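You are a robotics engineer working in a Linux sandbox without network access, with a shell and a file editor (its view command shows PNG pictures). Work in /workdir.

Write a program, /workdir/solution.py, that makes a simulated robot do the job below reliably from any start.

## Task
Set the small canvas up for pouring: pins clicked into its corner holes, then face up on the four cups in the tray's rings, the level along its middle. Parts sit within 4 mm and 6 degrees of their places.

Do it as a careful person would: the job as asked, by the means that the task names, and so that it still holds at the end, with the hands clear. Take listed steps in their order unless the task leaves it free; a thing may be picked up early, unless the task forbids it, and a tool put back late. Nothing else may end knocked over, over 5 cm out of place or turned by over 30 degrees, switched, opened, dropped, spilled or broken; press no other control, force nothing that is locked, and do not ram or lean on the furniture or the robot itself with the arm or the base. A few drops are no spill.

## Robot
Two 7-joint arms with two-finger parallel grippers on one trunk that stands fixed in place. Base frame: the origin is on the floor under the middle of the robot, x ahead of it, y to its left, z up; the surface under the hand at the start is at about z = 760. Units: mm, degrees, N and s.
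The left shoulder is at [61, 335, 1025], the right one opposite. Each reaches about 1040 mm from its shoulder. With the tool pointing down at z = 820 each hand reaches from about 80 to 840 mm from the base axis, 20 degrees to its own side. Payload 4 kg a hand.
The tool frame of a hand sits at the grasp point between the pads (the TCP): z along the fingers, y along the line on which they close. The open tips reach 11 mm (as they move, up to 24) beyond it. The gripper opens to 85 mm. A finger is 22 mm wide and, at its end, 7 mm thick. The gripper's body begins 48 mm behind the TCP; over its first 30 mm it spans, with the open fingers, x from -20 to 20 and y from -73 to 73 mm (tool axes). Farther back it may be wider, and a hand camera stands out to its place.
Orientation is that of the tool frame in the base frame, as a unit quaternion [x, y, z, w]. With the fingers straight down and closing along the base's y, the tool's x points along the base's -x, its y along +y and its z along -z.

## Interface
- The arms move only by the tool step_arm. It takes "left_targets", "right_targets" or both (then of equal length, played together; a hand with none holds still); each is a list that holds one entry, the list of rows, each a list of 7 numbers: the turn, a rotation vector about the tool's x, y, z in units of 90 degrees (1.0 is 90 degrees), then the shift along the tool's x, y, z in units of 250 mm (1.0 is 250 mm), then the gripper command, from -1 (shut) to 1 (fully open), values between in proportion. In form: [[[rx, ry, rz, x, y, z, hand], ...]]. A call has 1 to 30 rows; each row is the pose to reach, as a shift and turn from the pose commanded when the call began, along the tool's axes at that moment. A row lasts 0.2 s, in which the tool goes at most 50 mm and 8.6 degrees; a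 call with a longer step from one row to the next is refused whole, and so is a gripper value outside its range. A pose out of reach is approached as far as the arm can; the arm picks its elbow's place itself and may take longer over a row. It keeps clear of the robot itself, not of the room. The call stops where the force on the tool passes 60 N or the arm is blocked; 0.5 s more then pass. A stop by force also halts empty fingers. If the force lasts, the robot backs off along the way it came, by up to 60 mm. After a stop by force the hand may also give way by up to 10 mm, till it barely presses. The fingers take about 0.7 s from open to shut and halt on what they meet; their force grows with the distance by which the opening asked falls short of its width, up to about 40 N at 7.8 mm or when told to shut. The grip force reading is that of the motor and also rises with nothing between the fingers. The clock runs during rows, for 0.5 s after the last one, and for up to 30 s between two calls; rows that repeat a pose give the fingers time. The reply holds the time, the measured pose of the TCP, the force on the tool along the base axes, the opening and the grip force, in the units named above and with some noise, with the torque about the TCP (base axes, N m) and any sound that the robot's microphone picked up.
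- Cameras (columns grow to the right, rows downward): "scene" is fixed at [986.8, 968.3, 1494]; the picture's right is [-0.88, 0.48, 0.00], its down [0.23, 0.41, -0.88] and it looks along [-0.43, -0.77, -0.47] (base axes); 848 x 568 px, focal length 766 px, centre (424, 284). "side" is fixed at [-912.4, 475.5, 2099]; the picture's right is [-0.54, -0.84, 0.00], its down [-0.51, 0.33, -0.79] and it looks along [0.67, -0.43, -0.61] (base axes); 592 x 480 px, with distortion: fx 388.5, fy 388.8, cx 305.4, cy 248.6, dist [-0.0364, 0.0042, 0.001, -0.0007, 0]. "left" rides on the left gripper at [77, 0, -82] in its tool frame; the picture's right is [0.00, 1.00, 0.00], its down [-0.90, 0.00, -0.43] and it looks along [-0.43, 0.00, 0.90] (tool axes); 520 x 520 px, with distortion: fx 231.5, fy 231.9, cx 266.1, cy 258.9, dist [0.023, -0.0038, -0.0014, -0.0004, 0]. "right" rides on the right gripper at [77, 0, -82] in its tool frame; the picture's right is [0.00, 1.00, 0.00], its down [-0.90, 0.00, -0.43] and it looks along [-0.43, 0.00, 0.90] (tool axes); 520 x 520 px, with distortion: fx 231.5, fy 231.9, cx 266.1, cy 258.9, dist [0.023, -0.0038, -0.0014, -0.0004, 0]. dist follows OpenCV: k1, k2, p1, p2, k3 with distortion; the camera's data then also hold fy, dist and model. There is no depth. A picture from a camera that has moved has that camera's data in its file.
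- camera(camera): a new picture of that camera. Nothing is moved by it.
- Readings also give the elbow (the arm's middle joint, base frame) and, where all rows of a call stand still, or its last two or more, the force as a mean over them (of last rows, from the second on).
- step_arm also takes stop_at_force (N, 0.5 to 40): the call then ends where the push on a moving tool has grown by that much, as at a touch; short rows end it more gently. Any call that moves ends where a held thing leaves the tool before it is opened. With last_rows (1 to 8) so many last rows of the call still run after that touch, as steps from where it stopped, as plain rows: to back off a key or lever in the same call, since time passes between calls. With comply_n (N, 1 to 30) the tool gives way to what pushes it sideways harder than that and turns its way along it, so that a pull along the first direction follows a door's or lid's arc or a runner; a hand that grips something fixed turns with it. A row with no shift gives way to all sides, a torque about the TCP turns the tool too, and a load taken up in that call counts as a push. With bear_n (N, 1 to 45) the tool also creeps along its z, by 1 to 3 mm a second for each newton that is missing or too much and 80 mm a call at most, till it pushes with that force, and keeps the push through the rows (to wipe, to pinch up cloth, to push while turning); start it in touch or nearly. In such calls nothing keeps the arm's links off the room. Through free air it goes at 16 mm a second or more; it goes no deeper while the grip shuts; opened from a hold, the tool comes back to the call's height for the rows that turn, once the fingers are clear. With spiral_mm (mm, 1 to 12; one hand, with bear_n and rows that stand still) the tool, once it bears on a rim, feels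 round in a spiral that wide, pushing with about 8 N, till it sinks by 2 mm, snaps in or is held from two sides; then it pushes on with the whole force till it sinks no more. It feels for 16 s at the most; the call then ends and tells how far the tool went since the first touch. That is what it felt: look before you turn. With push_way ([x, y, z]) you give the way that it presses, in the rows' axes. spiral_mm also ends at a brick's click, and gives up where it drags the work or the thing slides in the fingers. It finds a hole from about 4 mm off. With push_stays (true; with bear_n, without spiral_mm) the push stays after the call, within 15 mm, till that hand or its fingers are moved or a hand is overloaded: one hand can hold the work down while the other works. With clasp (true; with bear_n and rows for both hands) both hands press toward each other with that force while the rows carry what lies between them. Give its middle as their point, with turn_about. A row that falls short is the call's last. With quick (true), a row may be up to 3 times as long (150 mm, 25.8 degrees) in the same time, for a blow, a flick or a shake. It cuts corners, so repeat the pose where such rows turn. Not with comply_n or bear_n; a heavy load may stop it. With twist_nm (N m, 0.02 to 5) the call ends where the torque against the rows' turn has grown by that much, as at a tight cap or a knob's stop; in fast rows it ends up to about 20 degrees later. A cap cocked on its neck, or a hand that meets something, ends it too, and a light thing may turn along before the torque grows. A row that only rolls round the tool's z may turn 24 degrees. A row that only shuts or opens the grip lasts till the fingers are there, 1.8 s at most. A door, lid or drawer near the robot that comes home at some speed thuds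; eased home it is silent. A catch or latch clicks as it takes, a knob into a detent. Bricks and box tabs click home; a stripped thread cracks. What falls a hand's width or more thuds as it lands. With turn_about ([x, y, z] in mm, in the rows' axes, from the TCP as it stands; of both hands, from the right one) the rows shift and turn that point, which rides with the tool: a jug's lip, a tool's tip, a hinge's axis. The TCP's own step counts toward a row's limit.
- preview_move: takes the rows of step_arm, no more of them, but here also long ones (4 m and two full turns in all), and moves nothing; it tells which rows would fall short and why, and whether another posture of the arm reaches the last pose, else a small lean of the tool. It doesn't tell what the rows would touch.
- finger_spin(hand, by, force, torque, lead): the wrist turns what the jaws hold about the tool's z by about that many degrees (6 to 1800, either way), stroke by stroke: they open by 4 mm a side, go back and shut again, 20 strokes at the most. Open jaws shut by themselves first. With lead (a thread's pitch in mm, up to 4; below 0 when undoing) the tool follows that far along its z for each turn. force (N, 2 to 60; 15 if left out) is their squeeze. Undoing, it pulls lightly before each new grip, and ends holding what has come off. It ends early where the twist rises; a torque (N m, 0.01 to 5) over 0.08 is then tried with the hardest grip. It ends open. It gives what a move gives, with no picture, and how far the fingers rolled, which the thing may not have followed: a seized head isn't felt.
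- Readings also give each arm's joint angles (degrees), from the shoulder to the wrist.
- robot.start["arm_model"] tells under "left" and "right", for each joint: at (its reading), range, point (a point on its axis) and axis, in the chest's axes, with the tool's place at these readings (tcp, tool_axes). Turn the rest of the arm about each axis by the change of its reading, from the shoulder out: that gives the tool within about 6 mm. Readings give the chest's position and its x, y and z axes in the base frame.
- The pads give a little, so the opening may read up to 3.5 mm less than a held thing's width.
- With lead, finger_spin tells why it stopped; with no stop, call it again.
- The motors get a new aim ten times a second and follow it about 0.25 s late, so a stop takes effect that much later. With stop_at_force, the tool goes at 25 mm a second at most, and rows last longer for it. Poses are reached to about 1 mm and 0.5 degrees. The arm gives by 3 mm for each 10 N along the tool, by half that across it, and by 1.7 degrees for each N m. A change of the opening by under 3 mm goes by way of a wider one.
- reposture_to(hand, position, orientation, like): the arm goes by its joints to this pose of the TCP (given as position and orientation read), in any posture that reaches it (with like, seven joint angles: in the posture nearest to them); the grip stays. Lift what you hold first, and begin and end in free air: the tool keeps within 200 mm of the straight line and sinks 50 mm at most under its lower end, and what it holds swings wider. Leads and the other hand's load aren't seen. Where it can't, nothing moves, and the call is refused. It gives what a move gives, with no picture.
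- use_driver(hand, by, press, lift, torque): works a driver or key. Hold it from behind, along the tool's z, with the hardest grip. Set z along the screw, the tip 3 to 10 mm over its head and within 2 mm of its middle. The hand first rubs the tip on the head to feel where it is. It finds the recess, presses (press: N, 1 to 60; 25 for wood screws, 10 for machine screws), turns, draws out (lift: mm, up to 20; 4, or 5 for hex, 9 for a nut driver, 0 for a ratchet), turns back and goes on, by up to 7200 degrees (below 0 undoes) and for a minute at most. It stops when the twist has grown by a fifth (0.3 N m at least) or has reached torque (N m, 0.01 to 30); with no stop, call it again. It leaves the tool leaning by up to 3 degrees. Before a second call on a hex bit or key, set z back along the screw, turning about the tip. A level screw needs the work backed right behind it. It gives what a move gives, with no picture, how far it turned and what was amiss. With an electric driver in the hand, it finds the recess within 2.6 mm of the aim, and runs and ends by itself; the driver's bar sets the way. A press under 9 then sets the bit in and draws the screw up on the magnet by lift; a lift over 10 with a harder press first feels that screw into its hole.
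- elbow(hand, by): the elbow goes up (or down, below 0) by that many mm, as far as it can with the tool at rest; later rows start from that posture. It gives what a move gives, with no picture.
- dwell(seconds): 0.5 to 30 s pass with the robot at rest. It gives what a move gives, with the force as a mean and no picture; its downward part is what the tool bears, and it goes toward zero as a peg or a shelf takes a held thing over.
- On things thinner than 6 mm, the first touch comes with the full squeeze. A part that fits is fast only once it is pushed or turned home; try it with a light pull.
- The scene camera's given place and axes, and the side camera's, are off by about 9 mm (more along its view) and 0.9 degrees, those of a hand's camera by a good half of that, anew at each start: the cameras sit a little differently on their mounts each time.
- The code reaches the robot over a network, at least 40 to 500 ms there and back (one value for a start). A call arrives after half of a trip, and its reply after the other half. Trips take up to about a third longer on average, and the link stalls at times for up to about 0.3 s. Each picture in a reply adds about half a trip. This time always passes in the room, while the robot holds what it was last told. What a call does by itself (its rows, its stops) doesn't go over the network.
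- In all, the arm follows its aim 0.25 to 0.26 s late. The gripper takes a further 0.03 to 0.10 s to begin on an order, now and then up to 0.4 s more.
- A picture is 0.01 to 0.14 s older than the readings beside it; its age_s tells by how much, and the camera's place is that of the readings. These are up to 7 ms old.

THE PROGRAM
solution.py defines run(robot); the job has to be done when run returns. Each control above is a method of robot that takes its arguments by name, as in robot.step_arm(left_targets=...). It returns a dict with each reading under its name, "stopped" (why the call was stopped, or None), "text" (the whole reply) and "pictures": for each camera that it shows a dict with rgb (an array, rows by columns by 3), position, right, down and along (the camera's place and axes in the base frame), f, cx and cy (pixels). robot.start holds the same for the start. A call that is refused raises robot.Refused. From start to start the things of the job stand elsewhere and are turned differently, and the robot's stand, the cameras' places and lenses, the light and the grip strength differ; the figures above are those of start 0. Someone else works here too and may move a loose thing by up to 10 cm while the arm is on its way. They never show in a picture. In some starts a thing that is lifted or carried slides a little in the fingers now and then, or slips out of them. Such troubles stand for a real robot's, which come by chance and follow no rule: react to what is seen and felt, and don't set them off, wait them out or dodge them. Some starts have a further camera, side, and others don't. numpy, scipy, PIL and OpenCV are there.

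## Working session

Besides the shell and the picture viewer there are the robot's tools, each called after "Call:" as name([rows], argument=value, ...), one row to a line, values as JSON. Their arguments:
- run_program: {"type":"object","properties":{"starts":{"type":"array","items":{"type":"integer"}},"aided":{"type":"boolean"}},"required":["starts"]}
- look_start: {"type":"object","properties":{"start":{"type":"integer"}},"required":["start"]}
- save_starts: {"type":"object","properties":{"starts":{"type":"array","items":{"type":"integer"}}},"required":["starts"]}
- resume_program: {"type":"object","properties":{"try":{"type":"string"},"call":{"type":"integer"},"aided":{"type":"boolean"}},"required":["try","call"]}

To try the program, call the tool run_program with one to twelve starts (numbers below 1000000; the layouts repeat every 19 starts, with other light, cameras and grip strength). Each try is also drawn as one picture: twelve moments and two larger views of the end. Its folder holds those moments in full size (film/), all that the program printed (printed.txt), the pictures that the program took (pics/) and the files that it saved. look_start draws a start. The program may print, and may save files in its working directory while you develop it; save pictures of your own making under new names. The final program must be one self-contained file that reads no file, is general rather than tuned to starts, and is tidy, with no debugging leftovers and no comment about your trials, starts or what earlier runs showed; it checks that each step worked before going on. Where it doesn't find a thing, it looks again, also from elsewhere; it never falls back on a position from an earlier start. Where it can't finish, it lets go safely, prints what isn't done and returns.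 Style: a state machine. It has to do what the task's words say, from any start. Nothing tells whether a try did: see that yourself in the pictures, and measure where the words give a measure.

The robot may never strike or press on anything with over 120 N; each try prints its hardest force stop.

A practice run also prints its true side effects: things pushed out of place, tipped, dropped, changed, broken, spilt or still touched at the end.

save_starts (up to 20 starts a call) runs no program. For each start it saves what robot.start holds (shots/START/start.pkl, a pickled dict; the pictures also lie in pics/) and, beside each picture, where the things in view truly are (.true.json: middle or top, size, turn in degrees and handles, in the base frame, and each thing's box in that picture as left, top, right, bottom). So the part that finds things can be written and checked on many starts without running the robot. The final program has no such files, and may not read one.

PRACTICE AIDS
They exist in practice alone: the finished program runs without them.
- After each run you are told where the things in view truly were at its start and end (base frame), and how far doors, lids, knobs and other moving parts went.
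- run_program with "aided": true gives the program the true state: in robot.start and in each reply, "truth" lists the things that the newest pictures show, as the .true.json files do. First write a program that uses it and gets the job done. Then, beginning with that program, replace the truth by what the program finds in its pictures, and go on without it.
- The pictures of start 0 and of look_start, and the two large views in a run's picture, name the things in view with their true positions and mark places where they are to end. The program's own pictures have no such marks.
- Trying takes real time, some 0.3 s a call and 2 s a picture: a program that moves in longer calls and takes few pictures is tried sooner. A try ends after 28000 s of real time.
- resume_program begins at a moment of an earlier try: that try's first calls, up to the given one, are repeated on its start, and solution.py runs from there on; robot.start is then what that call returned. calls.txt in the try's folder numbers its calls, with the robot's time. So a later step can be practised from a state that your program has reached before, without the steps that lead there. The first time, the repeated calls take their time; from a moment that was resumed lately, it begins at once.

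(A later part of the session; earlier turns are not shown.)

```bash
cd /workdir; sed -n 1,420p src/k_job.py
```

```text
# ---------------------------------------------------------------- the job

class State(Enum):
    SURVEY = auto()
    CHOOSE = auto()
    PICK_PIN = auto()
    FREE_PIN = auto()
    TURN_PIN = auto()
    SEAT_PIN = auto()
    PRESS_PIN = auto()
    PICK_CUP = auto()
    STAND_CUP = auto()
    PLACE_CUP = auto()
    LIFT_CANVAS = auto()
    PASS_CANVAS = auto()
    LAY_CANVAS = auto()
    REGRIP_CANVAS = auto()
    PICK_LEVEL = auto()
    LEAVE_LEVEL = auto()
    STAND_LEVEL = auto()
    LAY_LEVEL = auto()
    CHECK = auto()
    RECOVER = auto()
    FINISH = auto()
    GIVE_UP = auto()
    DONE = auto()


def first(options, failure):
    option = next(iter(options), None)
    if option is None:
        raise Setback(failure)
    return option


def require(condition, failure):
    if not condition:
        raise Setback(failure)


class Job:
    """The state machine. Each state is a method of the same name that returns the next state."""

    MOST_SETBACKS, MOST_VISITS = 12, 24

    def __init__(self, robot):
        self.rig = Rig(robot)
        self.left, self.right = self.arms = Arm(self.rig, "left"), Arm(self.rig, "right")
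        self.scene = Scene()
        self.state = State.SURVEY
        self.clicked = set()                # corners whose pin is known to be home
        self.setbacks, self.visits = 0, Counter()
        self.failures = Counter()           # how often each state has failed since it last worked

    def advance(self):
        self.visits[self.state] += 1
        if self.state is not State.CHOOSE and self.visits[self.state] > self.MOST_VISITS:
            self.state = State.GIVE_UP
        state, self.left.eyes, self.right.eyes = self.state, [], []
        try:
            self.state = getattr(self, state.name.lower())()
            self.failures[state] = 0
        except (Setback, ValueError) as setback:        # a fit that degenerates is a setback too
            print(f"{state.name}: {setback}")
            self.setbacks, self.scene.hovering = self.setbacks + 1, []
            self.failures[state] += 1
            for arm in self.arms:
                arm.spent_eyes += arm.eyes
            self.state = State.RECOVER if self.setbacks < self.MOST_SETBACKS else State.GIVE_UP

    # ------------------------------------------------------------ looking round

    def look_round(self):
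        """Pictures of the whole table, each time from slightly different places."""
        scene, views = self.scene, []
        shift = 35 * (self.setbacks % 3 > 0) * heading(137.0 * self.setbacks)
        for arm in self.arms:
            self.park(arm)
        for arm in self.arms:
            if arm.held != "canvas":
                for x, y, lean in ((480, 380, 5), (630, 380, 8), (630, 130, 8), (480, 130, 5)):
                    arm.travel(Pose([x, y * arm.sign, 1060] + shift, hand_down(0, lean)), scene.blocks(), rest=2)
                    views.append(arm.look())
                    for holder in self.arms:
                        if holder.held:
                            views[-1].hide((holder.pose @ holder.hold).out(LOADS[holder.held]))
                if self.other(arm).dazzled and not arm.held and not scene.hovering:
                    views += arm.inspect([600, -250 * arm.sign, BOARD_Z] + shift, 370, scene.blocks(), 4, spin=0.2)
                self.park(arm)
        return views

    def inspect(self, arm, point, distance, count=2):
        """Close pictures from a hand; if its camera is dazzled, the other hand stands in where it can.
        Where a step keeps failing, every third try is made with the camera that wasn't used before."""
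        other = self.other(arm)
        if arm.dazzled != (self.failures[self.state] % 3 == 2) and not other.held:
            self.park(arm)
            with suppress(Setback):
                return other.inspect(point, distance, self.scene.blocks(), count)
        self.park(other)
        return arm.inspect(point, distance, self.scene.blocks(), count)

    def look_at_tray(self, distance, count):
        """Closer pictures of the tray, if a hand is free to take them."""
        scene = self.scene
        blocks = scene.blocks() + [Block(scene.tray.p, 0, [200, 500], 860)]
        for arm in sorted(self.free_arms(), key=lambda arm: arm.dazzled):
            views = arm.inspect(scene.tray.p, distance, blocks, count)
            self.park(arm)
            return views
        return []

    def survey(self):
        scene, views = self.scene, self.look_round()
        if scene.tray is None:
            self.calibrate(find_tray(views))
        scene.board = scene.board or find_board(views)
        require(scene.board, "the board isn't in sight")
        if self.holder("canvas"):
            views += self.look_at_tray(280, 2)
        else:
            scene.canvas = find_canvas(clearest(views), scene.may_hold_canvas, scene.canvas)
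            require(scene.canvas, "the canvas isn't in sight")
            scene.cork = find_cork(views, scene.is_work_area, scene.canvas)
            scene.level = None if self.holder("level") else self.search_level(views)
        if not scene.hidden_rings():
            tray = find_tray(views)
            require(tray, "the tray isn't in sight")
            scene.tray = fit(tray_shape, same_way(tray, scene.tray), views, FLAT, (5, 3, 2))[0]
        if not scene.canvas_rests_on_cups():
            scene.cups = self.search_cups(clearest(views))
        if face_down(scene.canvas):
            scene.filled = {corner for corner in range(4) if pin_in_hole(views, scene.hole(corner))}
            self.clicked &= scene.filled
            scene.pins = find_pins(views, scene.may_hold_loose_pin)
        return State.CHOOSE

    def calibrate(self, tray):
        """Find how each hand camera sits on its mount, from pictures of the tray's rings."""
        require(tray, "the tray isn't in sight")
        blocks = [Block(tray.p, 0, [230, 900], 825), Block(tray.p + [420, 0, 0], 0, [240, 900], 895)]
        for arm in self.arms:
            views = arm.inspect(tray.p, 230, blocks, 5, spin=0.5)
            arm.travel(arm.home, blocks)
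            arm.mount[:] = 0
            tray, share = fit(tray_shape, tray, views, [10, 10, 0.2, 0, 0, 4], (14, 8, 4, 2, 2), arm.mount)
            require(share > 0.8, f"the {arm.side} camera's pictures of the tray don't agree")
        self.scene.tray = tray

    def choose(self):
        """The next step, from what is known of the table and the hands."""
        scene = self.scene
        if self.holder("pin"):
            return State.TURN_PIN
        if self.holder("cup"):
            return State.STAND_CUP
        if self.holder("level"):
            return State.LEAVE_LEVEL
        if self.holds_bar():
            return State.PASS_CANVAS
        if face_down(scene.canvas) and len(self.clicked) < 4:
            return State.PRESS_PIN if scene.filled - self.clicked else State.PICK_PIN
        if not scene.cups_stand() and not scene.hidden_rings():
            return State.PICK_CUP
        if self.holder("canvas"):
            return State.LAY_CANVAS
        if face_down(scene.canvas):
            return State.LIFT_CANVAS
        if not scene.cups_stand() or not sits(scene.canvas, scene.canvas_place(), self.tolerance(State.REGRIP_CANVAS)):
            return State.REGRIP_CANVAS
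        if not sits(scene.level, scene.level_place(), self.tolerance(State.LAY_LEVEL)):
            return State.PICK_LEVEL
        return State.FINISH

    def tolerance(self, state):
        """How far off its place a thing may be left: well within what the task allows, but more with each try."""
        return min(2.3 + 0.3 * self.visits[state], 3.8)

    def recover(self):
        """Draw the hands back from whatever they were at."""
        if self.left.held == self.right.held == "canvas" and self.right.holds():
            self.left.held = None
        for arm in self.arms:
            if not arm.holds():
                arm.held = None
                if arm.opening < arm.width + 8:
                    arm.set_fingers(min(OPEN, max(arm.width, arm.grasp_width) + 14))
                if arm.pose.R[2, 2] > -0.4:
                    arm.move(arm.pose.back(50), Arm.SLOW)
            if arm.pose.p[2] < 920 or arm.pose.R[2, 2] < -0.4 and arm.pose.p[2] < 1000:
                arm.rise(50)
        return State.PASS_CANVAS if self.holds_bar() else State.SURVEY

    def finish(self):
        for arm in self.arms:
            self.park(arm)
        print("The canvas is set up for pouring.")
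        return State.DONE

    def give_up(self):
        """Put down what the hands hold, take them away, and tell what is missing."""
        scene = self.scene
        for arm in self.arms:
            try:
                if arm.holds():
                    self.put_down(arm)
                arm.rise(max(0.0, arm.home.p[2] - arm.pose.p[2]))
            except Setback as setback:
                print(f"While letting go: {setback}")
        cups_stand = scene.tray is not None and scene.cups_stand()
        canvas_sits = cups_stand and sits(scene.canvas, scene.canvas_place())
        steps = {"pins in the canvas": len(self.clicked) == 4, "cups in the rings": cups_stand,
                 "canvas on the cups": canvas_sits,
                 "level on the canvas": canvas_sits and sits(scene.level, scene.level_place())}
        print("Not done:", ", ".join(step for step, done in steps.items() if not done) or "parking the hands")
        return State.DONE

    # ------------------------------------------------------------ taking and leaving

    def take(self, arm, grip, name, still_there):
        """Come down on a thing, look once more, and shut the fingers on it."""
        arm.opening = grip.opening
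        arm.travel(grip.tool.raised(45), self.scene.blocks(), then=[grip.tool], rest=2)
        require(arm.dazzled or still_there(arm.look()), f"the {name} has moved")
        require(arm.lower(grip.tool.raised(14), 5) < 4, f"something is in the way to the {name}")
        arm.settle(grip.tool.raised(14))
        require(arm.lower(grip.tool, 4) < 3, f"the fingers don't get round the {name}")
        arm.settle(grip.tool, 1.0)
        self.shut(arm, name, grip, Pose((grip.tool @ grip.hold).p, arm.pose.R @ grip.hold.R))

    def shut(self, arm, name, grip, thing):
        """Shut the fingers on a thing; they draw it to their middle."""
        arm.set_fingers(max(0.0, grip.width - grip.squeeze))
        require(abs(arm.width - grip.width + 1) < grip.play and arm.width > arm.opening + 2,
                f"the fingers missed the {name}")
        arm.held, arm.hold, arm.grasp_width = name, arm.pose.inv() @ thing, arm.width
        arm.hold.p[1] = grip.hold.p[1]

    def placing(self, arm, pose, opening, yaws=range(0, 360, 15), least=0.3):
        """The tool pose that brings the held thing to a pose with the least turning."""
        options = [replace(grip, merit=-0.05 * arm.pose.gap(grip.tool)[1])
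                   for grip in placings(arm.hold, pose, opening, yaws)]
        grips = clear_grips(arm, options, self.scene.blocks(), least, lift=35)
        return first(grips, f"the {arm.held} can't be brought to its place").tool

    def set_down(self, arm, place, force, tolerance):
        """Bring the held thing to a pose from above, until it bears on what is under it. Tells how high it stays."""
        home = place @ arm.hold.inv()
        if arm.lower(home.raised(11), force + 1.5) < 3:
            arm.settle(home.raised(10))
        for tries_left in (3, 2, 1, 0):
            arm.lower(home.raised(-3), force)
            if np.linalg.norm((arm.pose.p - home.p)[:2]) < tolerance or not tries_left:
                return arm.pose.p[2] - home.p[2]
            arm.move(home.shifted([0, 0, max(arm.pose.p[2] - home.p[2], 0) + 6]), Arm.SLOW)

    def release(self, arm, opening, rise=45):
        """Open the fingers and take them away: a level hand goes back first."""
        arm.held = None
        arm.set_fingers(opening)
        if arm.pose.R[2, 2] > -0.4:
            arm.move(arm.pose.back(50), Arm.SLOW)
        arm.rise(rise)

    def put_down(self, arm):
        """Set the held thing down flat on the freest place in reach. Gives its pose there."""
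        thing = arm.pose @ arm.hold
        top = max([*thing.R.T, *-thing.R.T], key=lambda axis: axis[2])
        tool = Pose(R=align(top, UP) @ arm.pose.R)
        tool.p = -(tool @ arm.hold).p * [1, 1, 0] - tool.out(arm.skin())[:, 2].min() * UP
        poses = (tool.shifted(place) for place in self.scene.free_places(thing.p, 80, 0))
        pose = first((pose for pose in poses if reach_ease(arm, pose) > 0), f"there is no place for the {arm.held}")
        arm.travel(pose.raised(40), self.scene.blocks(), then=[pose])
        arm.lower(pose.raised(-3), 2)
        thing = arm.pose @ arm.hold
        self.release(arm, min(OPEN, arm.width + 18))
        return thing

    def holder(self, name):
        return next((arm for arm in self.arms if arm.held == name), None)

    def holds_bar(self):
        """Whether the left hand holds the canvas from above."""
        return self.left.held == "canvas" and abs(self.left.hold.R[2, 2]) > 0.7

    def free_arms(self):
        return [arm for arm in (self.right, self.left) if not arm.held]

    def other(self, arm):
        return self.right if arm is self.left else self.left

    def park(self, arm):
        """Take a hand out of the way; what it holds stays over the table, and the canvas level."""
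        scene = self.scene
        if arm.held == "canvas":
            scene.hovering, laying = [], self.laying(arm, arm.hold)
            require(laying, "the tray is out of reach")
            place = laying @ arm.hold
            waits = (Pose(place.p + [0, arm.sign * aside, height], rot_z(arm.sign * swing) @ place.R) @ arm.hold.inv()
                     for aside, swing, height in product((290, 240, 190), (0, 30, 60), (30, 60, 90)))
            wait = first((wait for wait in waits if arm.kin.plan([wait, laying])[0] > 0
                          and clearance(scene.blocks(), wait.out(arm.skin())) > 15), "the canvas has no place to wait")
            if arm.pose.gap(wait)[0] > 10:
                arm.travel(wait, scene.blocks(), then=[laying], margin=12)
            scene.hovering = [arm.room_taken()]
        elif arm.pose.gap(arm.home)[0] > 30:
            arm.travel(arm.home.shifted([130 * bool(arm.held), 0, 0]), scene.blocks())

    def look_at_load(self, arm, views, shape, slack, good):
        """Measure how far the held thing has slid between the pads. Tells whether it is still about there."""
        thing, share = refit(shape, arm.pose @ arm.hold, views, slack, good + 0.25)
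        for slide in range(7, 8 if arm.held == "pin" else 29, 7):
            if share < good + 0.25:
                slid = refit(shape, arm.pose.back(-slide) @ arm.hold, views, slack, good + 0.25)
                thing, share = slid if slid[1] > max(share + 0.25, good + 0.15) else (thing, share)
        if share > good:
            arm.hold = arm.pose.inv() @ thing
        return share > good or views[0].dazzled

    # ------------------------------------------------------------ pins

    def look_at_pin(self, pin):
        """Measure a pin from close by; it becomes the first of the scene's pins."""
        scene = self.scene
        views = self.left.inspect(pin.p, 185, scene.blocks(), 3)
        near = find_pins(views, scene.may_hold_loose_pin, centre=pin.p[:2], half=(55, 55))
        near.sort(key=lambda new: new.gap(pin)[0])
        scene.pins = near + [other for other in scene.pins if np.abs(other.p - pin.p).max() > 50
                             and all(other.gap(new)[0] > 12 for new in near)]
        return first(near, "the pin is no longer where it was seen")

    def slanting_grip(self, pin):
        """A grip with which the pin can go straight into a hole."""
        return next(clear_grips(self.left, pin_grips(pin, (45, 35, 55)), self.scene.blocks(pin)), None)

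    def steep_grip(self, pin):
        """Any grip with which the pin can be laid down better."""
        across = list(pin_grips(pin, (0, 20, -20, -45), (7, 4.5, 3), (0, 13, -13), (0, 8, -8)))
        lengthwise, blocks = list(pin_end_grips(pin)), self.scene.blocks(pin)
        return next((replace(grip, play=6.5) for least in (1.2, 0.3) for grips in (across, lengthwise)
                     for grip in clear_grips(self.left, grips, blocks, least)), None)

    def pick_pin(self):
        scene, arm = self.scene, self.left

        def handiness(pin):
            slanting = self.slanting_grip(pin)
            grip = slanting or self.steep_grip(pin)
            return grip.merit + 20 * bool(slanting) if grip else -np.inf

        def still_there(view):
            seen, merit = PinOutlines([view], pin.p).fit(pin, [2, 2, 0.3, 0, 1, 4], (1.0, 0.5))
            return merit > 0.3 and seen.gap(pin)[0] < 3

        require(scene.pins, "no loose pin is in sight")
        pin = self.look_at_pin(max(scene.pins, key=handiness))
        grip = self.slanting_grip(pin)
        direct = grip is not None and grip.merit > 10
        if direct:
            self.look_at_canvas()
        else:
            grip = self.steep_grip(pin)
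        if grip is None:
            return State.FREE_PIN
        self.take(arm, grip, "pin", still_there)
        scene.pins.remove(pin)
        arm.rise(30)
        return State.SEAT_PIN if direct else State.TURN_PIN

    def free_pin(self):
        """Roll the pin just looked at, which leaves the fingers no room, out into the open under their tips."""
        scene, arm, pin = self.scene, self.left, self.scene.pins[0]
        body, ways = pin.out(grid([-9, 0, 9], [0], [0])), (pin.R[:, 1], -pin.R[:, 1])
        way = max(ways, key=lambda way: sum(scene.room_round(body + by * way, pin).min() for by in (3, 8, 16)))
        touch = first(clear_grips(arm, pin_touches(pin), scene.blocks(pin), -1.5), "the fingers can't get at the pin")
        arm.opening = touch.opening
        arm.travel(touch.tool.raised(15), scene.blocks(), then=[touch.tool])
        arm.settle(touch.tool.raised(5), 1.0)
        arm.lower(touch.tool.raised(-5), 1.5)
        arm.move(arm.pose.shifted(22 * way), Arm.CREEP, bear_n=3)
        arm.rise(30)
        return State.PICK_PIN

    def look_at_canvas(self):
        scene = self.scene
        views = self.left.inspect(scene.canvas.p, 235, scene.blocks(), 2, (-12, 0, 12, 25))
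        canvas, share = refit(canvas_back_shape, scene.canvas, views, [6, 6, 0.3, 0.3, 0.3, 3], 0.75)
        require(share > 0.55, "the canvas is no longer where it was seen")
        scene.canvas = canvas
        return views

    def turn_pin(self):
        """Lay the held pin on a free place, pointing so that a slanting grip can take it."""
        scene, arm = self.scene, self.left
        blocks, opening = scene.blocks(), max(30, arm.width + 12)

        def layings():
            for place in scene.free_places(arm.pose.p, 47, 22):
                for yaw in (180, 225, 135, 270, 90):
                    pin = pin_pose(place + (PIN_RADIUS + 0.6) * UP, heading(yaw))
                    swings = [pin_pose(pin.p, heading(yaw + by)) for by in (-15, 15)]
                    if all(next(clear_grips(arm, pin_grips(swung, (45,), (7,)), blocks), None) for swung in swings):
                        for grip in clear_grips(arm, placings(arm.hold, pin, opening, [0]), blocks):
                            yield pin, grip

        pin, laying = first(layings(), "there is no free place for the pin")
        arm.travel(laying.tool.raised(25), blocks, then=[laying.tool], rest=2)
        self.look_at_load(arm, [arm.look()], held_pin_shape, [1, 0.3, 0.5, 0, 0, 0], 0.6)
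        arm.lower((pin @ arm.hold.inv()).raised(-1.5), 2)
        self.release(arm, opening)
        scene.pins.append(pin)
        return State.CHOOSE

    def seat_pin(self):
        scene, arm = self.scene, self.left
        corner = max(set(range(4)) - scene.filled, key=lambda i: np.linalg.norm(scene.hole(i) - arm.kin.shoulder))
        home = self.placing(arm, pin_pose(scene.hole(corner) + PIN_HALF * UP, -UP), 30, least=-4)
        upright = home.R @ arm.hold.R
        arm.travel(home.shifted(34 * UP - 42 * heading(azimuth(home.R[:, 2]))), scene.blocks(), then=[home], rest=2)
        view = arm.look()
```

```bash
cd /workdir; ls runs/061_start457/pics | grep png | sed -n 1,80p | tr '\n' ' '; cat src/j_grips.py
```

```text
000_left.png 000_right.png 000_scene.png 000_side.png 009_left.png 012_left.png 014_left.png 017_left.png 020_right.png 023_right.png 025_right.png 028_right.png 032_left.png 034_left.png 038_left.png 041_left.png 045_left.png 050_right.png 053_right.png 057_right.png 060_right.png 063_right.png 067_left.png 069_left.png 073_left.png 075_left.png 078_left.png 080_left.png 090_left.png 102_left.png 104_left.png 114_left.png 116_left.png 120_left.png 122_left.png 124_left.png 127_left.png 136_left.png 146_left.png 148_left.png 150_left.png 153_left.png 155_left.png 157_left.png 165_left.png 177_left.png 180_left.png 182_left.png 185_left.png 197_left.png 199_left.png 202_left.png 204_left.png 207_right.png 209_right.png 211_right.png 213_right.png 219_left.png 221_left.png 223_left.png 225_left.png 229_right.png 231_right.png 233_right.png 235_right.png 241_left.png 243_left.png 245_left.png 247_left.png 250_right.png 252_right.png 255_right.png 257_right.png 262_left.png 264_left.png 266_left.png 269_left.png 272_right.png 274_right.png 276_right.png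 # ---------------------------------------------------------------- ways to hold things

@dataclass
class Grip:
    """A way to take a thing: the tool's pose, the opening to come with, the thing's pose in the shut hand,
    its width there, by how much less than that the fingers are told to shut, and how far off that width may be."""
    tool: Pose
    opening: float
    hold: Pose
    merit: float = 0.0
    width: float = 0.0
    squeeze: float = OPEN
    play: float = 3.5


def reach_ease(arm, pose, lift=45.0):
    """How easily the arm comes down on a pose from above (minus infinity: not at all)."""
    return arm.kin.plan([pose.raised(lift), pose])[0]


def clear_grips(arm, grips, blocks, least=0.8, lift=45.0):
    """The grips that the arm can reach with that much room to spare, about the best first."""
    grips = sorted(grips, key=lambda grip: -grip.merit)
    for first in range(0, len(grips), 48):
        batch, rated = grips[first:first + 48], []
        rooms = np.minimum(*(hand_room(blocks, [grip.tool for grip in batch], [grip.opening - shut for grip in batch])
                             for shut in (0, 7)))
        for grip, room in zip(batch, rooms):
            ease = reach_ease(arm, grip.tool, lift) if room >= least else -np.inf
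            if np.isfinite(ease):
                rated.append(replace(grip, merit=grip.merit + 0.2 * ease + 2 * min(room, 4)))
        yield from sorted(rated, key=lambda grip: -grip.merit)


def placings(hold, pose, opening, yaws=range(0, 360, 15)):
    """Ways to bring a held thing to a pose, turned about the vertical as suits the arm."""
    return [Grip(Pose(pose.p, rot_z(yaw) @ pose.R) @ hold.inv(), opening, hold) for yaw in yaws]


def pin_grips(pin, leans, depths=(7, 4.5), sways=(0,), slides=(0,)):
    """Grips across a pin's head. With a positive lean the fingers point toward the needle and stop short of the
    flange, so that the pin can be stood in a hole. The depth is how far their lowest corner reaches past the axis."""
    rolls = sways if abs(pin.R[2, 0]) < 0.7 else range(0, 360, 20)
    approaches = ((32, 0, 0), (25, 0, -3), (25, 3, -5), (25, -3, -5), (25, 6, -25), (25, -6, -25))
    for lean, camera, roll, depth, slide in product(leans, (180, 0), rolls, depths, slides):
        R = hand_down(camera, lean if camera == 0 else -lean)
        cos, sin = heading(lean)[:2]
        tips = np.array([np.sign(lean) * (10.3 - 11 * cos) + slide, 0, 11 * abs(sin) - depth])
        tool = Pose(tips - tip_reach(2 * PIN_RADIUS) * R[:, 2], R)
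        placed = pin @ Pose(R=turn([1, 0, 0], roll)) @ tool
        for opening, shift, cost in approaches if placed.R[2, 2] < -0.45 else ():
            merit = 3 * depth - 0.3 * abs(lean - leans[0]) + 4 * (camera == 180) - 10 * abs(placed.R[2, 1]) - abs(slide)
            yield Grip(placed.shifted(shift * placed.R[:, 1]), opening, tool.inv(), merit + cost, 2 * PIN_RADIUS)


def pin_end_grips(pin):
    """Grips between knob and needle, for a pin that lies close alongside something."""
    for yaw, lean, aside, opening in product((90, -90), (0, 12, -12, 24, -24), (0, 3.5, -3.5, 6, -6), (52, 45)):
        R, length = hand_down(yaw, lean), PIN_HALF + PIN_TIP
        tips = np.array([(PIN_TIP - PIN_HALF) / 2, aside, 11 * abs(np.sin(np.radians(lean))) - 7])
        tool = Pose(tips - tip_reach(length) * R[:, 2], R)
        yield Grip(pin @ tool, opening, tool.inv(), 0.5 * opening - 20 - abs(aside) - 0.3 * abs(lean), length, 5)


def pin_touches(pin):
    """Ways to rest one fingertip on a pin's knob and the other on its flange."""
    top = Pose(pin.p + (PIN_RADIUS + 9 * abs(pin.R[2, 0])) * UP, rot_z(pin.yaw))
    for yaw, aside, lean in product((90, -90), (0, 3, -3), (0, 10, -10, 20, -20)):
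        R = turn([0, 1, 0], lean) @ hand_down(yaw)
        tips = np.array([0.5, aside, 15 * abs(np.sin(np.radians(lean)))])
        yield Grip(top @ Pose(tips - tip_reach(16) * R[:, 2], R), 16, Pose(), -abs(aside) - abs(lean))


def pin_presses(knob):
    """Ways to put the shut fingertips on a pin's knob."""
    for yaw, lean in product(range(0, 360, 30), (0, 12, 24, 36)):
        R = hand_down(yaw, lean)
        yield Grip(Pose(knob - R @ [-11.0 * np.sign(lean), 0, tip_reach(0)], R), 8, Pose(), -0.3 * lean)


def cup_grips(cup):
    for yaw, lean, opening in product(range(0, 360, 20), (0, 10, 20, 30), (72, 62)):
        R = hand_down(yaw, lean)
        tips = (CUP_HALF - 24 + 5 * np.sin(np.radians(lean))) * UP
        tool = Pose(tips - tip_reach(2 * CUP_TOP + 6) * R[:, 2], R)
        yield Grip(cup @ tool, opening, tool.inv(), 0.3 * opening - 0.35 * lean, 2 * CUP_TOP + 7, 12, 4.5)


def tipped_cup_grips(cup):
    """Grips across a cup that lies on its side; the more the fingers point toward its rim, the better."""
    flat = rot_z(azimuth(-cup.R[:, 2]))
    for lean, camera, sway, opening in product((40, 50, 30, 20, 0, -20), (180, 0), (0, 20, -20), (74, 64)):
        R = turn(cup.R[:, 2], sway) @ flat @ hand_down(camera, lean if camera == 0 else -lean)
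        tool = Pose(cup.out([0, 0, 5]) + (11 - tip_reach(50)) * R[:, 2], R)
        merit = 0.3 * opening - 0.5 * abs(lean - 45) + 4 * (camera == 180) - 0.3 * abs(sway)
        yield Grip(tool, opening, tool.inv() @ cup, merit, 52, 12, 4.5)


def bar_grips(canvas):
    """Grips from above across a bar of the canvas's frame."""
    for side, camera, lean, opening in product((0, 90, 180, 270), (90, -90), (0, 15, -15), (50, 42)):
        on_long_bar = side % 180 == 90
        R = hand_down(side + camera, lean)
        tips = (CANVAS[int(on_long_bar)] - BAR / 2) * heading(side) + (11 * abs(np.sin(np.radians(lean))) - 4) * UP
        tool = Pose(tips - tip_reach(BAR) * R[:, 2], R)
        yield Grip(canvas @ tool, opening, tool.inv(), 8 * on_long_bar + 0.5 * opening - 0.4 * abs(lean), BAR)


def edge_grip(canvas, side, swing, up, aside=0.0, dip=0.0):
    """A grip that pinches an edge of the canvas between two pins. Where the canvas lies low, the fingers dip:
    the lower one reaches under the edge, and the hand has to come level before the grip is as planned."""
    out, top = heading(side), np.sign(canvas.R[2, 2]) * UP
    edge = CANVAS[int(side % 180 == 90)] * out + aside * np.cross(UP, out)
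    way = -heading(side + swing)
    level = np.array([np.cross(up * top, way), up * top, way]).T
    tool = Pose(edge - 26 * out - tip_reach(2 * CANVAS[2]) * way, level)
    opening, R = 44 + max(0.0, dip - 27), turn(np.cross(top, way), dip) @ level
    dipped = Pose(edge - CANVAS[2] * top + (opening / 2 - 5) * up * R[:, 1] + R[:, 2], R)
    merit = -0.5 * abs(swing) - 0.2 * abs(aside) - 0.6 * dip
    return Grip(canvas @ (dipped if dip else tool), opening, tool.inv(), merit, 2 * CANVAS[2])


def edge_grips(canvas):
    """All ways to pinch the canvas by an edge."""
    slants = [(swing, 0) for swing in (0, 15, -15)] + [(0, dip) for dip in (18, 27, 36, 45)]
    return [edge_grip(canvas, side, swing, up, aside, dip) for side, (swing, dip), up, aside
            in product((0, 90, 180, 270), slants, (1, -1), (0, 15, -15, 30, -30))]


def rolling(tool, way):
    """Half a turn about the fingers, in steps."""
    return [tool @ Pose(R=rot_z(way * angle)) for angle in range(0, 181, 20)]


def hands_apart(one, other):
    """The gap between two half-open hands in these poses."""
    return np.linalg.norm(one.out(hand_points(45))[:, None] - other.out(hand_points(45)), axis=-1).min()


def level_grips(level, places=(0, 12, -12)):
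    """Grips from above across the level, however it lies."""
    height, flat = np.abs(level.R[2]) @ LEVEL, Pose(level.p, rot_z(level.yaw))
    for place, yaw, lean, gap, spare in product(places, (0, 180), (0, 10, -10, 20, -20, 30, -30), (24, 11), (3, 10)):
        R = hand_down(yaw, lean)
        tips = np.array([place, 0, spare - height + 11 * abs(np.sin(np.radians(lean)))])
        tool = flat @ Pose(tips - tip_reach(level_width(level)) * R[:, 2], R)
        merit = 0.4 * gap - spare - 0.35 * abs(lean) - 0.3 * abs(place - places[0])
        if spare < height:
            yield Grip(tool, level_width(level) + gap, tool.inv() @ level, merit, level_width(level))


def level_width(level):
    """How wide the level is between fingers that come from above."""
    return 2 * (LEVEL[1] if upright(level) else LEVEL[2])
```

```bash
cd /workdir; python -c "
from PIL import Image
d='runs/061_start457/pics/'
n=['177_left','180_left','182_left','185_left','197_left','199_left']
im=Image.new('RGB',(1560,1040))
for i,k in enumerate(n):
    im.paste(Image.open(d+k+'.png'),((i%3)*520,(i//3)*520))
im.save('/tmp/m457.png')
"; cat src/h_arm.py; ls runs/061_start457/film
```

```text
# ---------------------------------------------------------------- the arms

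LOADS = {"pin": grid([-13, 0, 13, PIN_TIP], [-6, 6], [-6, 6]),
         "cup": np.vstack([CUP_RIM * heading(np.arange(0, 360, 30.0)) + z * UP for z in (-CUP_HALF, 0, 15)]),
         "canvas": grid(np.linspace(-1, 1, 11), np.linspace(-1, 1, 9), [-1, 3.9]) * CANVAS,
         "level": grid(np.linspace(-1, 1, 11), [-1, 1], [-1, 1]) * LEVEL}


class Setback(Exception):
    """A step went wrong in a way that a fresh look may mend."""


class Rig:
    """The robot and its newest readings."""

    def __init__(self, robot):
        self.robot, self.reading, self.snaps = robot, robot.start, 0

    def call(self, control, **arguments):
        try:
            self.reading = getattr(self.robot, control)(**arguments)
        except self.robot.Refused as refusal:
            raise Setback(f"{control} was refused: {refusal}") from None
        self.snaps += "snap" in str(self.reading.get("heard"))
        return self.reading


class Arm:
    FAST, CARRY, SLOW, CREEP = (45.0, 8.0), (25.0, 7.0), (10.0, 3.0), (3.0, 3.0)   # mm and degrees a row

    def __init__(self, rig, side):
        self.rig, self.side = rig, side
        start = rig.robot.start
        chest = Pose(start["chest position"], Rotation.from_matrix(np.array(start["chest axes"]).T).as_matrix())
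        self.kin = Kinematics(start["arm_model"][side], chest)
        rgb = start["pictures"][side]["rgb"]
        self.mount, self.cast, self.dazzled = np.zeros(6), colour_cast(rgb), bool(np.mean(rgb) > 146)
        self.opening = OPEN
        self.held, self.hold, self.grasp_width = None, None, 0.0    # the name, pose and width of what it holds
        self.eyes, self.spent_eyes = [], []     # where the camera looked from in this step, and in steps that failed
        self.sign = 1 if side == "left" else -1
        self.home = Pose([400, 410 * self.sign, 1060], hand_down(0))

    def read(self, name):
        return self.rig.reading[f"{self.side}_{name}"]

    @property
    def pose(self):
        return Pose(self.read("position"), Rotation.from_quat(self.read("orientation")).as_matrix())

    @property
    def joints(self):
        return np.array(self.read("joint angles"), float)

    @property
    def width(self):
        return self.read("gripper_width")

    @property
    def force(self):
        return np.array(self.rig.reading.get(f"{self.side}_mean force", self.read("ft_force")), float)

    def holds(self):
        return self.held is not None and self.width > self.opening + 2

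    def skin(self, slide=0.0):
        """Points on the hand and its load, also as it would hang after sliding that far out of the fingers."""
        load = [self.hold.out(LOADS[self.held]) + [0, 0, by] for by in {0.0, slide}] if self.held else []
        return np.vstack([hand_points(round(max(self.width, self.opening))), *load])

    def room_taken(self):
        """A block round the hand, the wrist and what they hold."""
        frame = Pose(self.pose.p, rot_z(azimuth(self.pose.R[:, 2])))
        own = frame.into(self.pose.out(self.skin()))
        low, high = own.min(0) - 15, own.max(0) + 15
        return Block(frame.out((low + high) / 2), frame.yaw, (high - low)[:2] / 2, frame.p[2] + high[2])

    def step(self, steps, **options):
        """Play steps given in the tool's frame. Tells whether a touch that was asked for ended them."""
        rows = [[*map(float, rotvec(s.R) / 90), *map(float, s.p / 250), self.opening / 42.5 - 1] for s in steps]
        reply = self.rig.call("step_arm", **{f"{self.side}_targets": [rows]}, **options)
        stopped = reply["stopped"]
        if stopped and "bear_n" not in options and "as much as was asked" not in stopped:
            raise Setback(f"the {self.side} arm {stopped}")
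        if self.held and not self.holds():
            raise Setback(f"the {self.held} has slipped out of the {self.side} hand")
        if self.held and abs(self.width - self.grasp_width) > 3:
            self.grasp_width = self.width
            raise Setback(f"the {self.held} has shifted in the {self.side} hand")
        return bool(stopped)

    def follow(self, poses, pace=FAST, rest=1, **options):
        """Go along straight lines through the poses; a pose given twice is a short halt."""
        rows, last = [], self.pose
        for pose in poses:
            count = max(1, int(np.ceil(max(np.divide(last.gap(pose), pace)) - 1e-6)))
            rows += [last.toward(pose, (i + 1) / count) for i in range(count)]
            last = pose
        rows += [last] * rest
        origin = self.pose
        for chunk in np.array_split(np.array(rows), np.ceil(len(rows) / 21)):
            if self.step([origin.inv() @ row for row in chunk], **options):
                return True
            origin = chunk[-1]
        return False

    def move(self, pose, pace=FAST, **options):
        return self.follow([pose], pace, **options)

    def settle(self, pose, tolerance=0.7):
        """Correct the tool's place until it is as near to the pose as asked, but don't press on."""
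        for attempt in range(6):
            distance, angle = self.pose.gap(pose)
            if distance <= tolerance + 0.1 * attempt and angle <= 0.6 + 0.1 * attempt or np.linalg.norm(self.force) > 7:
                break
            self.move(pose, self.SLOW)
        if self.pose.gap(pose)[0] > tolerance + 3:
            raise Setback(f"the {self.side} hand doesn't come to its place")

    def lower(self, pose, force):
        """Feel the way to a pose. Tells by how many mm a touch kept the tool above it."""
        self.move(pose, self.SLOW, stop_at_force=force)
        return self.pose.p[2] - pose.p[2]

    def bear_down(self, force, rows, **options):
        """Push straight down with that force on what the tool touches. Tells whether the call was stopped."""
        return self.step([Pose()] * rows, bear_n=force, push_way=(self.pose.R.T @ -UP).tolist(), **options)

    def rise(self, height):
        self.move(self.pose.raised(height), self.CARRY)

    def set_fingers(self, opening):
        self.opening = float(opening)
        self.step([Pose()] * 3)

    def route(self, target, joints, blocks, margin):
        """The lowest way up, across and down that clears the blocks; the wrist turns joint by joint."""
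        start, first = self.pose, self.joints
        count = int(max(start.gap(target)[0] / 44, np.abs(joints - first)[4:].sum() / 7, 1)) + 1
        shares = np.linspace(0, 1, count + 1)
        axes = [start.R] + [self.kin.forward(first + s * (joints - first)).R for s in shares[1:-1]] + [target.R]
        skin = np.array([self.skin(0.0 if self.held == "pin" else 18.0) @ R.T for R in axes])
        for height in np.arange(min(start.p[2], target.p[2], 1110), 1120, 15.0):
            a, b = (np.append(p[:2], max(p[2], height)) for p in (start.p, target.p))
            places = a + shares[:, None] * (b - a)
            if clearance(blocks, skin + places[:, None]) >= margin:
                break
        across = [Pose(p, R) for p, R in zip(places, axes)]
        return across[:1] * 2 * int(a[2] > start.p[2]) + across[1:] + [across[-1], target] * int(b[2] > target.p[2])

    def travel(self, target, blocks, then=(), margin=18.0, rest=1):
        """Go to a pose, in a posture from which the poses in `then` can be reached too."""
        postures = self.kin.plan([target, *then])[1]
        if postures is None:
            raise Setback(f"the {self.side} arm can't reach {np.round(target.p)}")
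        for attempt in range(3):
            if attempt or abs(self.joints[0]) > 100 or self.joints[5] < 0 and self.held != "canvas":
                self.untwist(blocks)
            self.follow(self.route(target, postures[0], blocks, margin), self.CARRY if self.held else self.FAST, rest)
            distance, angle = self.pose.gap(target)
            if distance < 8 and angle < 2 and self.kin.leeway(self.joints) > 4:
                return
        raise Setback(f"the {self.side} arm fell short of {np.round(target.p)}")

    def untwist(self, blocks):
        """Go home, joint by joint and in short hops, into the plain elbow-up posture."""
        plain = self.kin.plan([self.home])[1][0]
        self.rise(max(0.0, self.home.p[2] - self.pose.p[2]))
        for joints in np.linspace(self.joints, plain, int(np.abs(plain - self.joints).max() / 35) + 2)[1:]:
            pose = self.kin.forward(joints)
            with suppress(Setback):         # a hop that ends with the wrist straight may be refused
                self.rig.call("reposture_to", hand=self.side, position=pose.p.tolist(),
                              orientation=Rotation.from_matrix(pose.R).as_quat().tolist(), like=joints.tolist())
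        if self.pose.gap(self.home)[0] > 30:
            self.follow(self.route(self.home, plain, blocks, 30), self.CARRY)

    def look(self):
        picture = self.rig.robot.camera(camera=self.side)["pictures"][self.side]
        picture = dict(picture, rgb=developed(picture["rgb"], self.cast))
        return View(picture, self.pose.p, self.mount, self.width, self.dazzled)

    def inspect(self, point, distance, blocks, count=2, leans=(-25, -12, 0, 12, 25), spin=0.0):
        """Pictures of a point from different directions, from farther off where it is cramped.
        `spin` rewards a different yaw as well. Places that were looked from in vain are avoided."""
        options = []
        for farther in (0, 35, 75):
            for yaw, lean in product(range(-180, 180, 20), leans) if len(options) < 2 * count else ():
                pose = watching(point, distance + farther, yaw, lean)
                ease, postures = self.kin.plan([pose])
                if ease > 0 and clearance(blocks, pose.out(self.skin())) > 20:
                    options.append((pose, postures[0], 0.3 * ease - 0.1 * abs(lean) - 0.1 * farther))
        if len(options) < count:
            raise Setback(f"the {self.side} camera can't be brought over {np.round(point)}")

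        def worth(option):
            pose, joints, ease = option
            novelty = min((min(angle_between(pose.R[:, 2], view.tool.R[:, 2]), 28)
                           + spin * min(abs(wrap(pose.yaw - view.tool.yaw)), 80) for view in views), default=0)
            spent = sum(np.linalg.norm(pose.out(CAMERA_PLACE) - eye) < 50 for eye in self.spent_eyes[-6:])
            return novelty + ease - 0.04 * np.abs(joints - self.joints)[4:].sum() - 8 * spent

        views = []
        for _ in range(count):
            self.travel(max(options, key=worth)[0], blocks, rest=2)
            views.append(self.look())
            self.eyes.append(views[-1].eye.p)
        return views


def watching(point, distance, yaw, lean=0.0):
    """The tool pose whose camera has the point at that distance, in the free part of its picture."""
    R = hand_down(yaw, lean)
    return Pose(point - R @ (CAMERA_PLACE + distance * unit([-0.1, 0, 1])), R)


00_0s.png
01_27s.png
02_70s.png
03_99s.png
04_136s.png
05_171s.png
06_239s.png
07_296s.png
08_368s.png
09_456s.png
10_637s.png
11_715s.png
```

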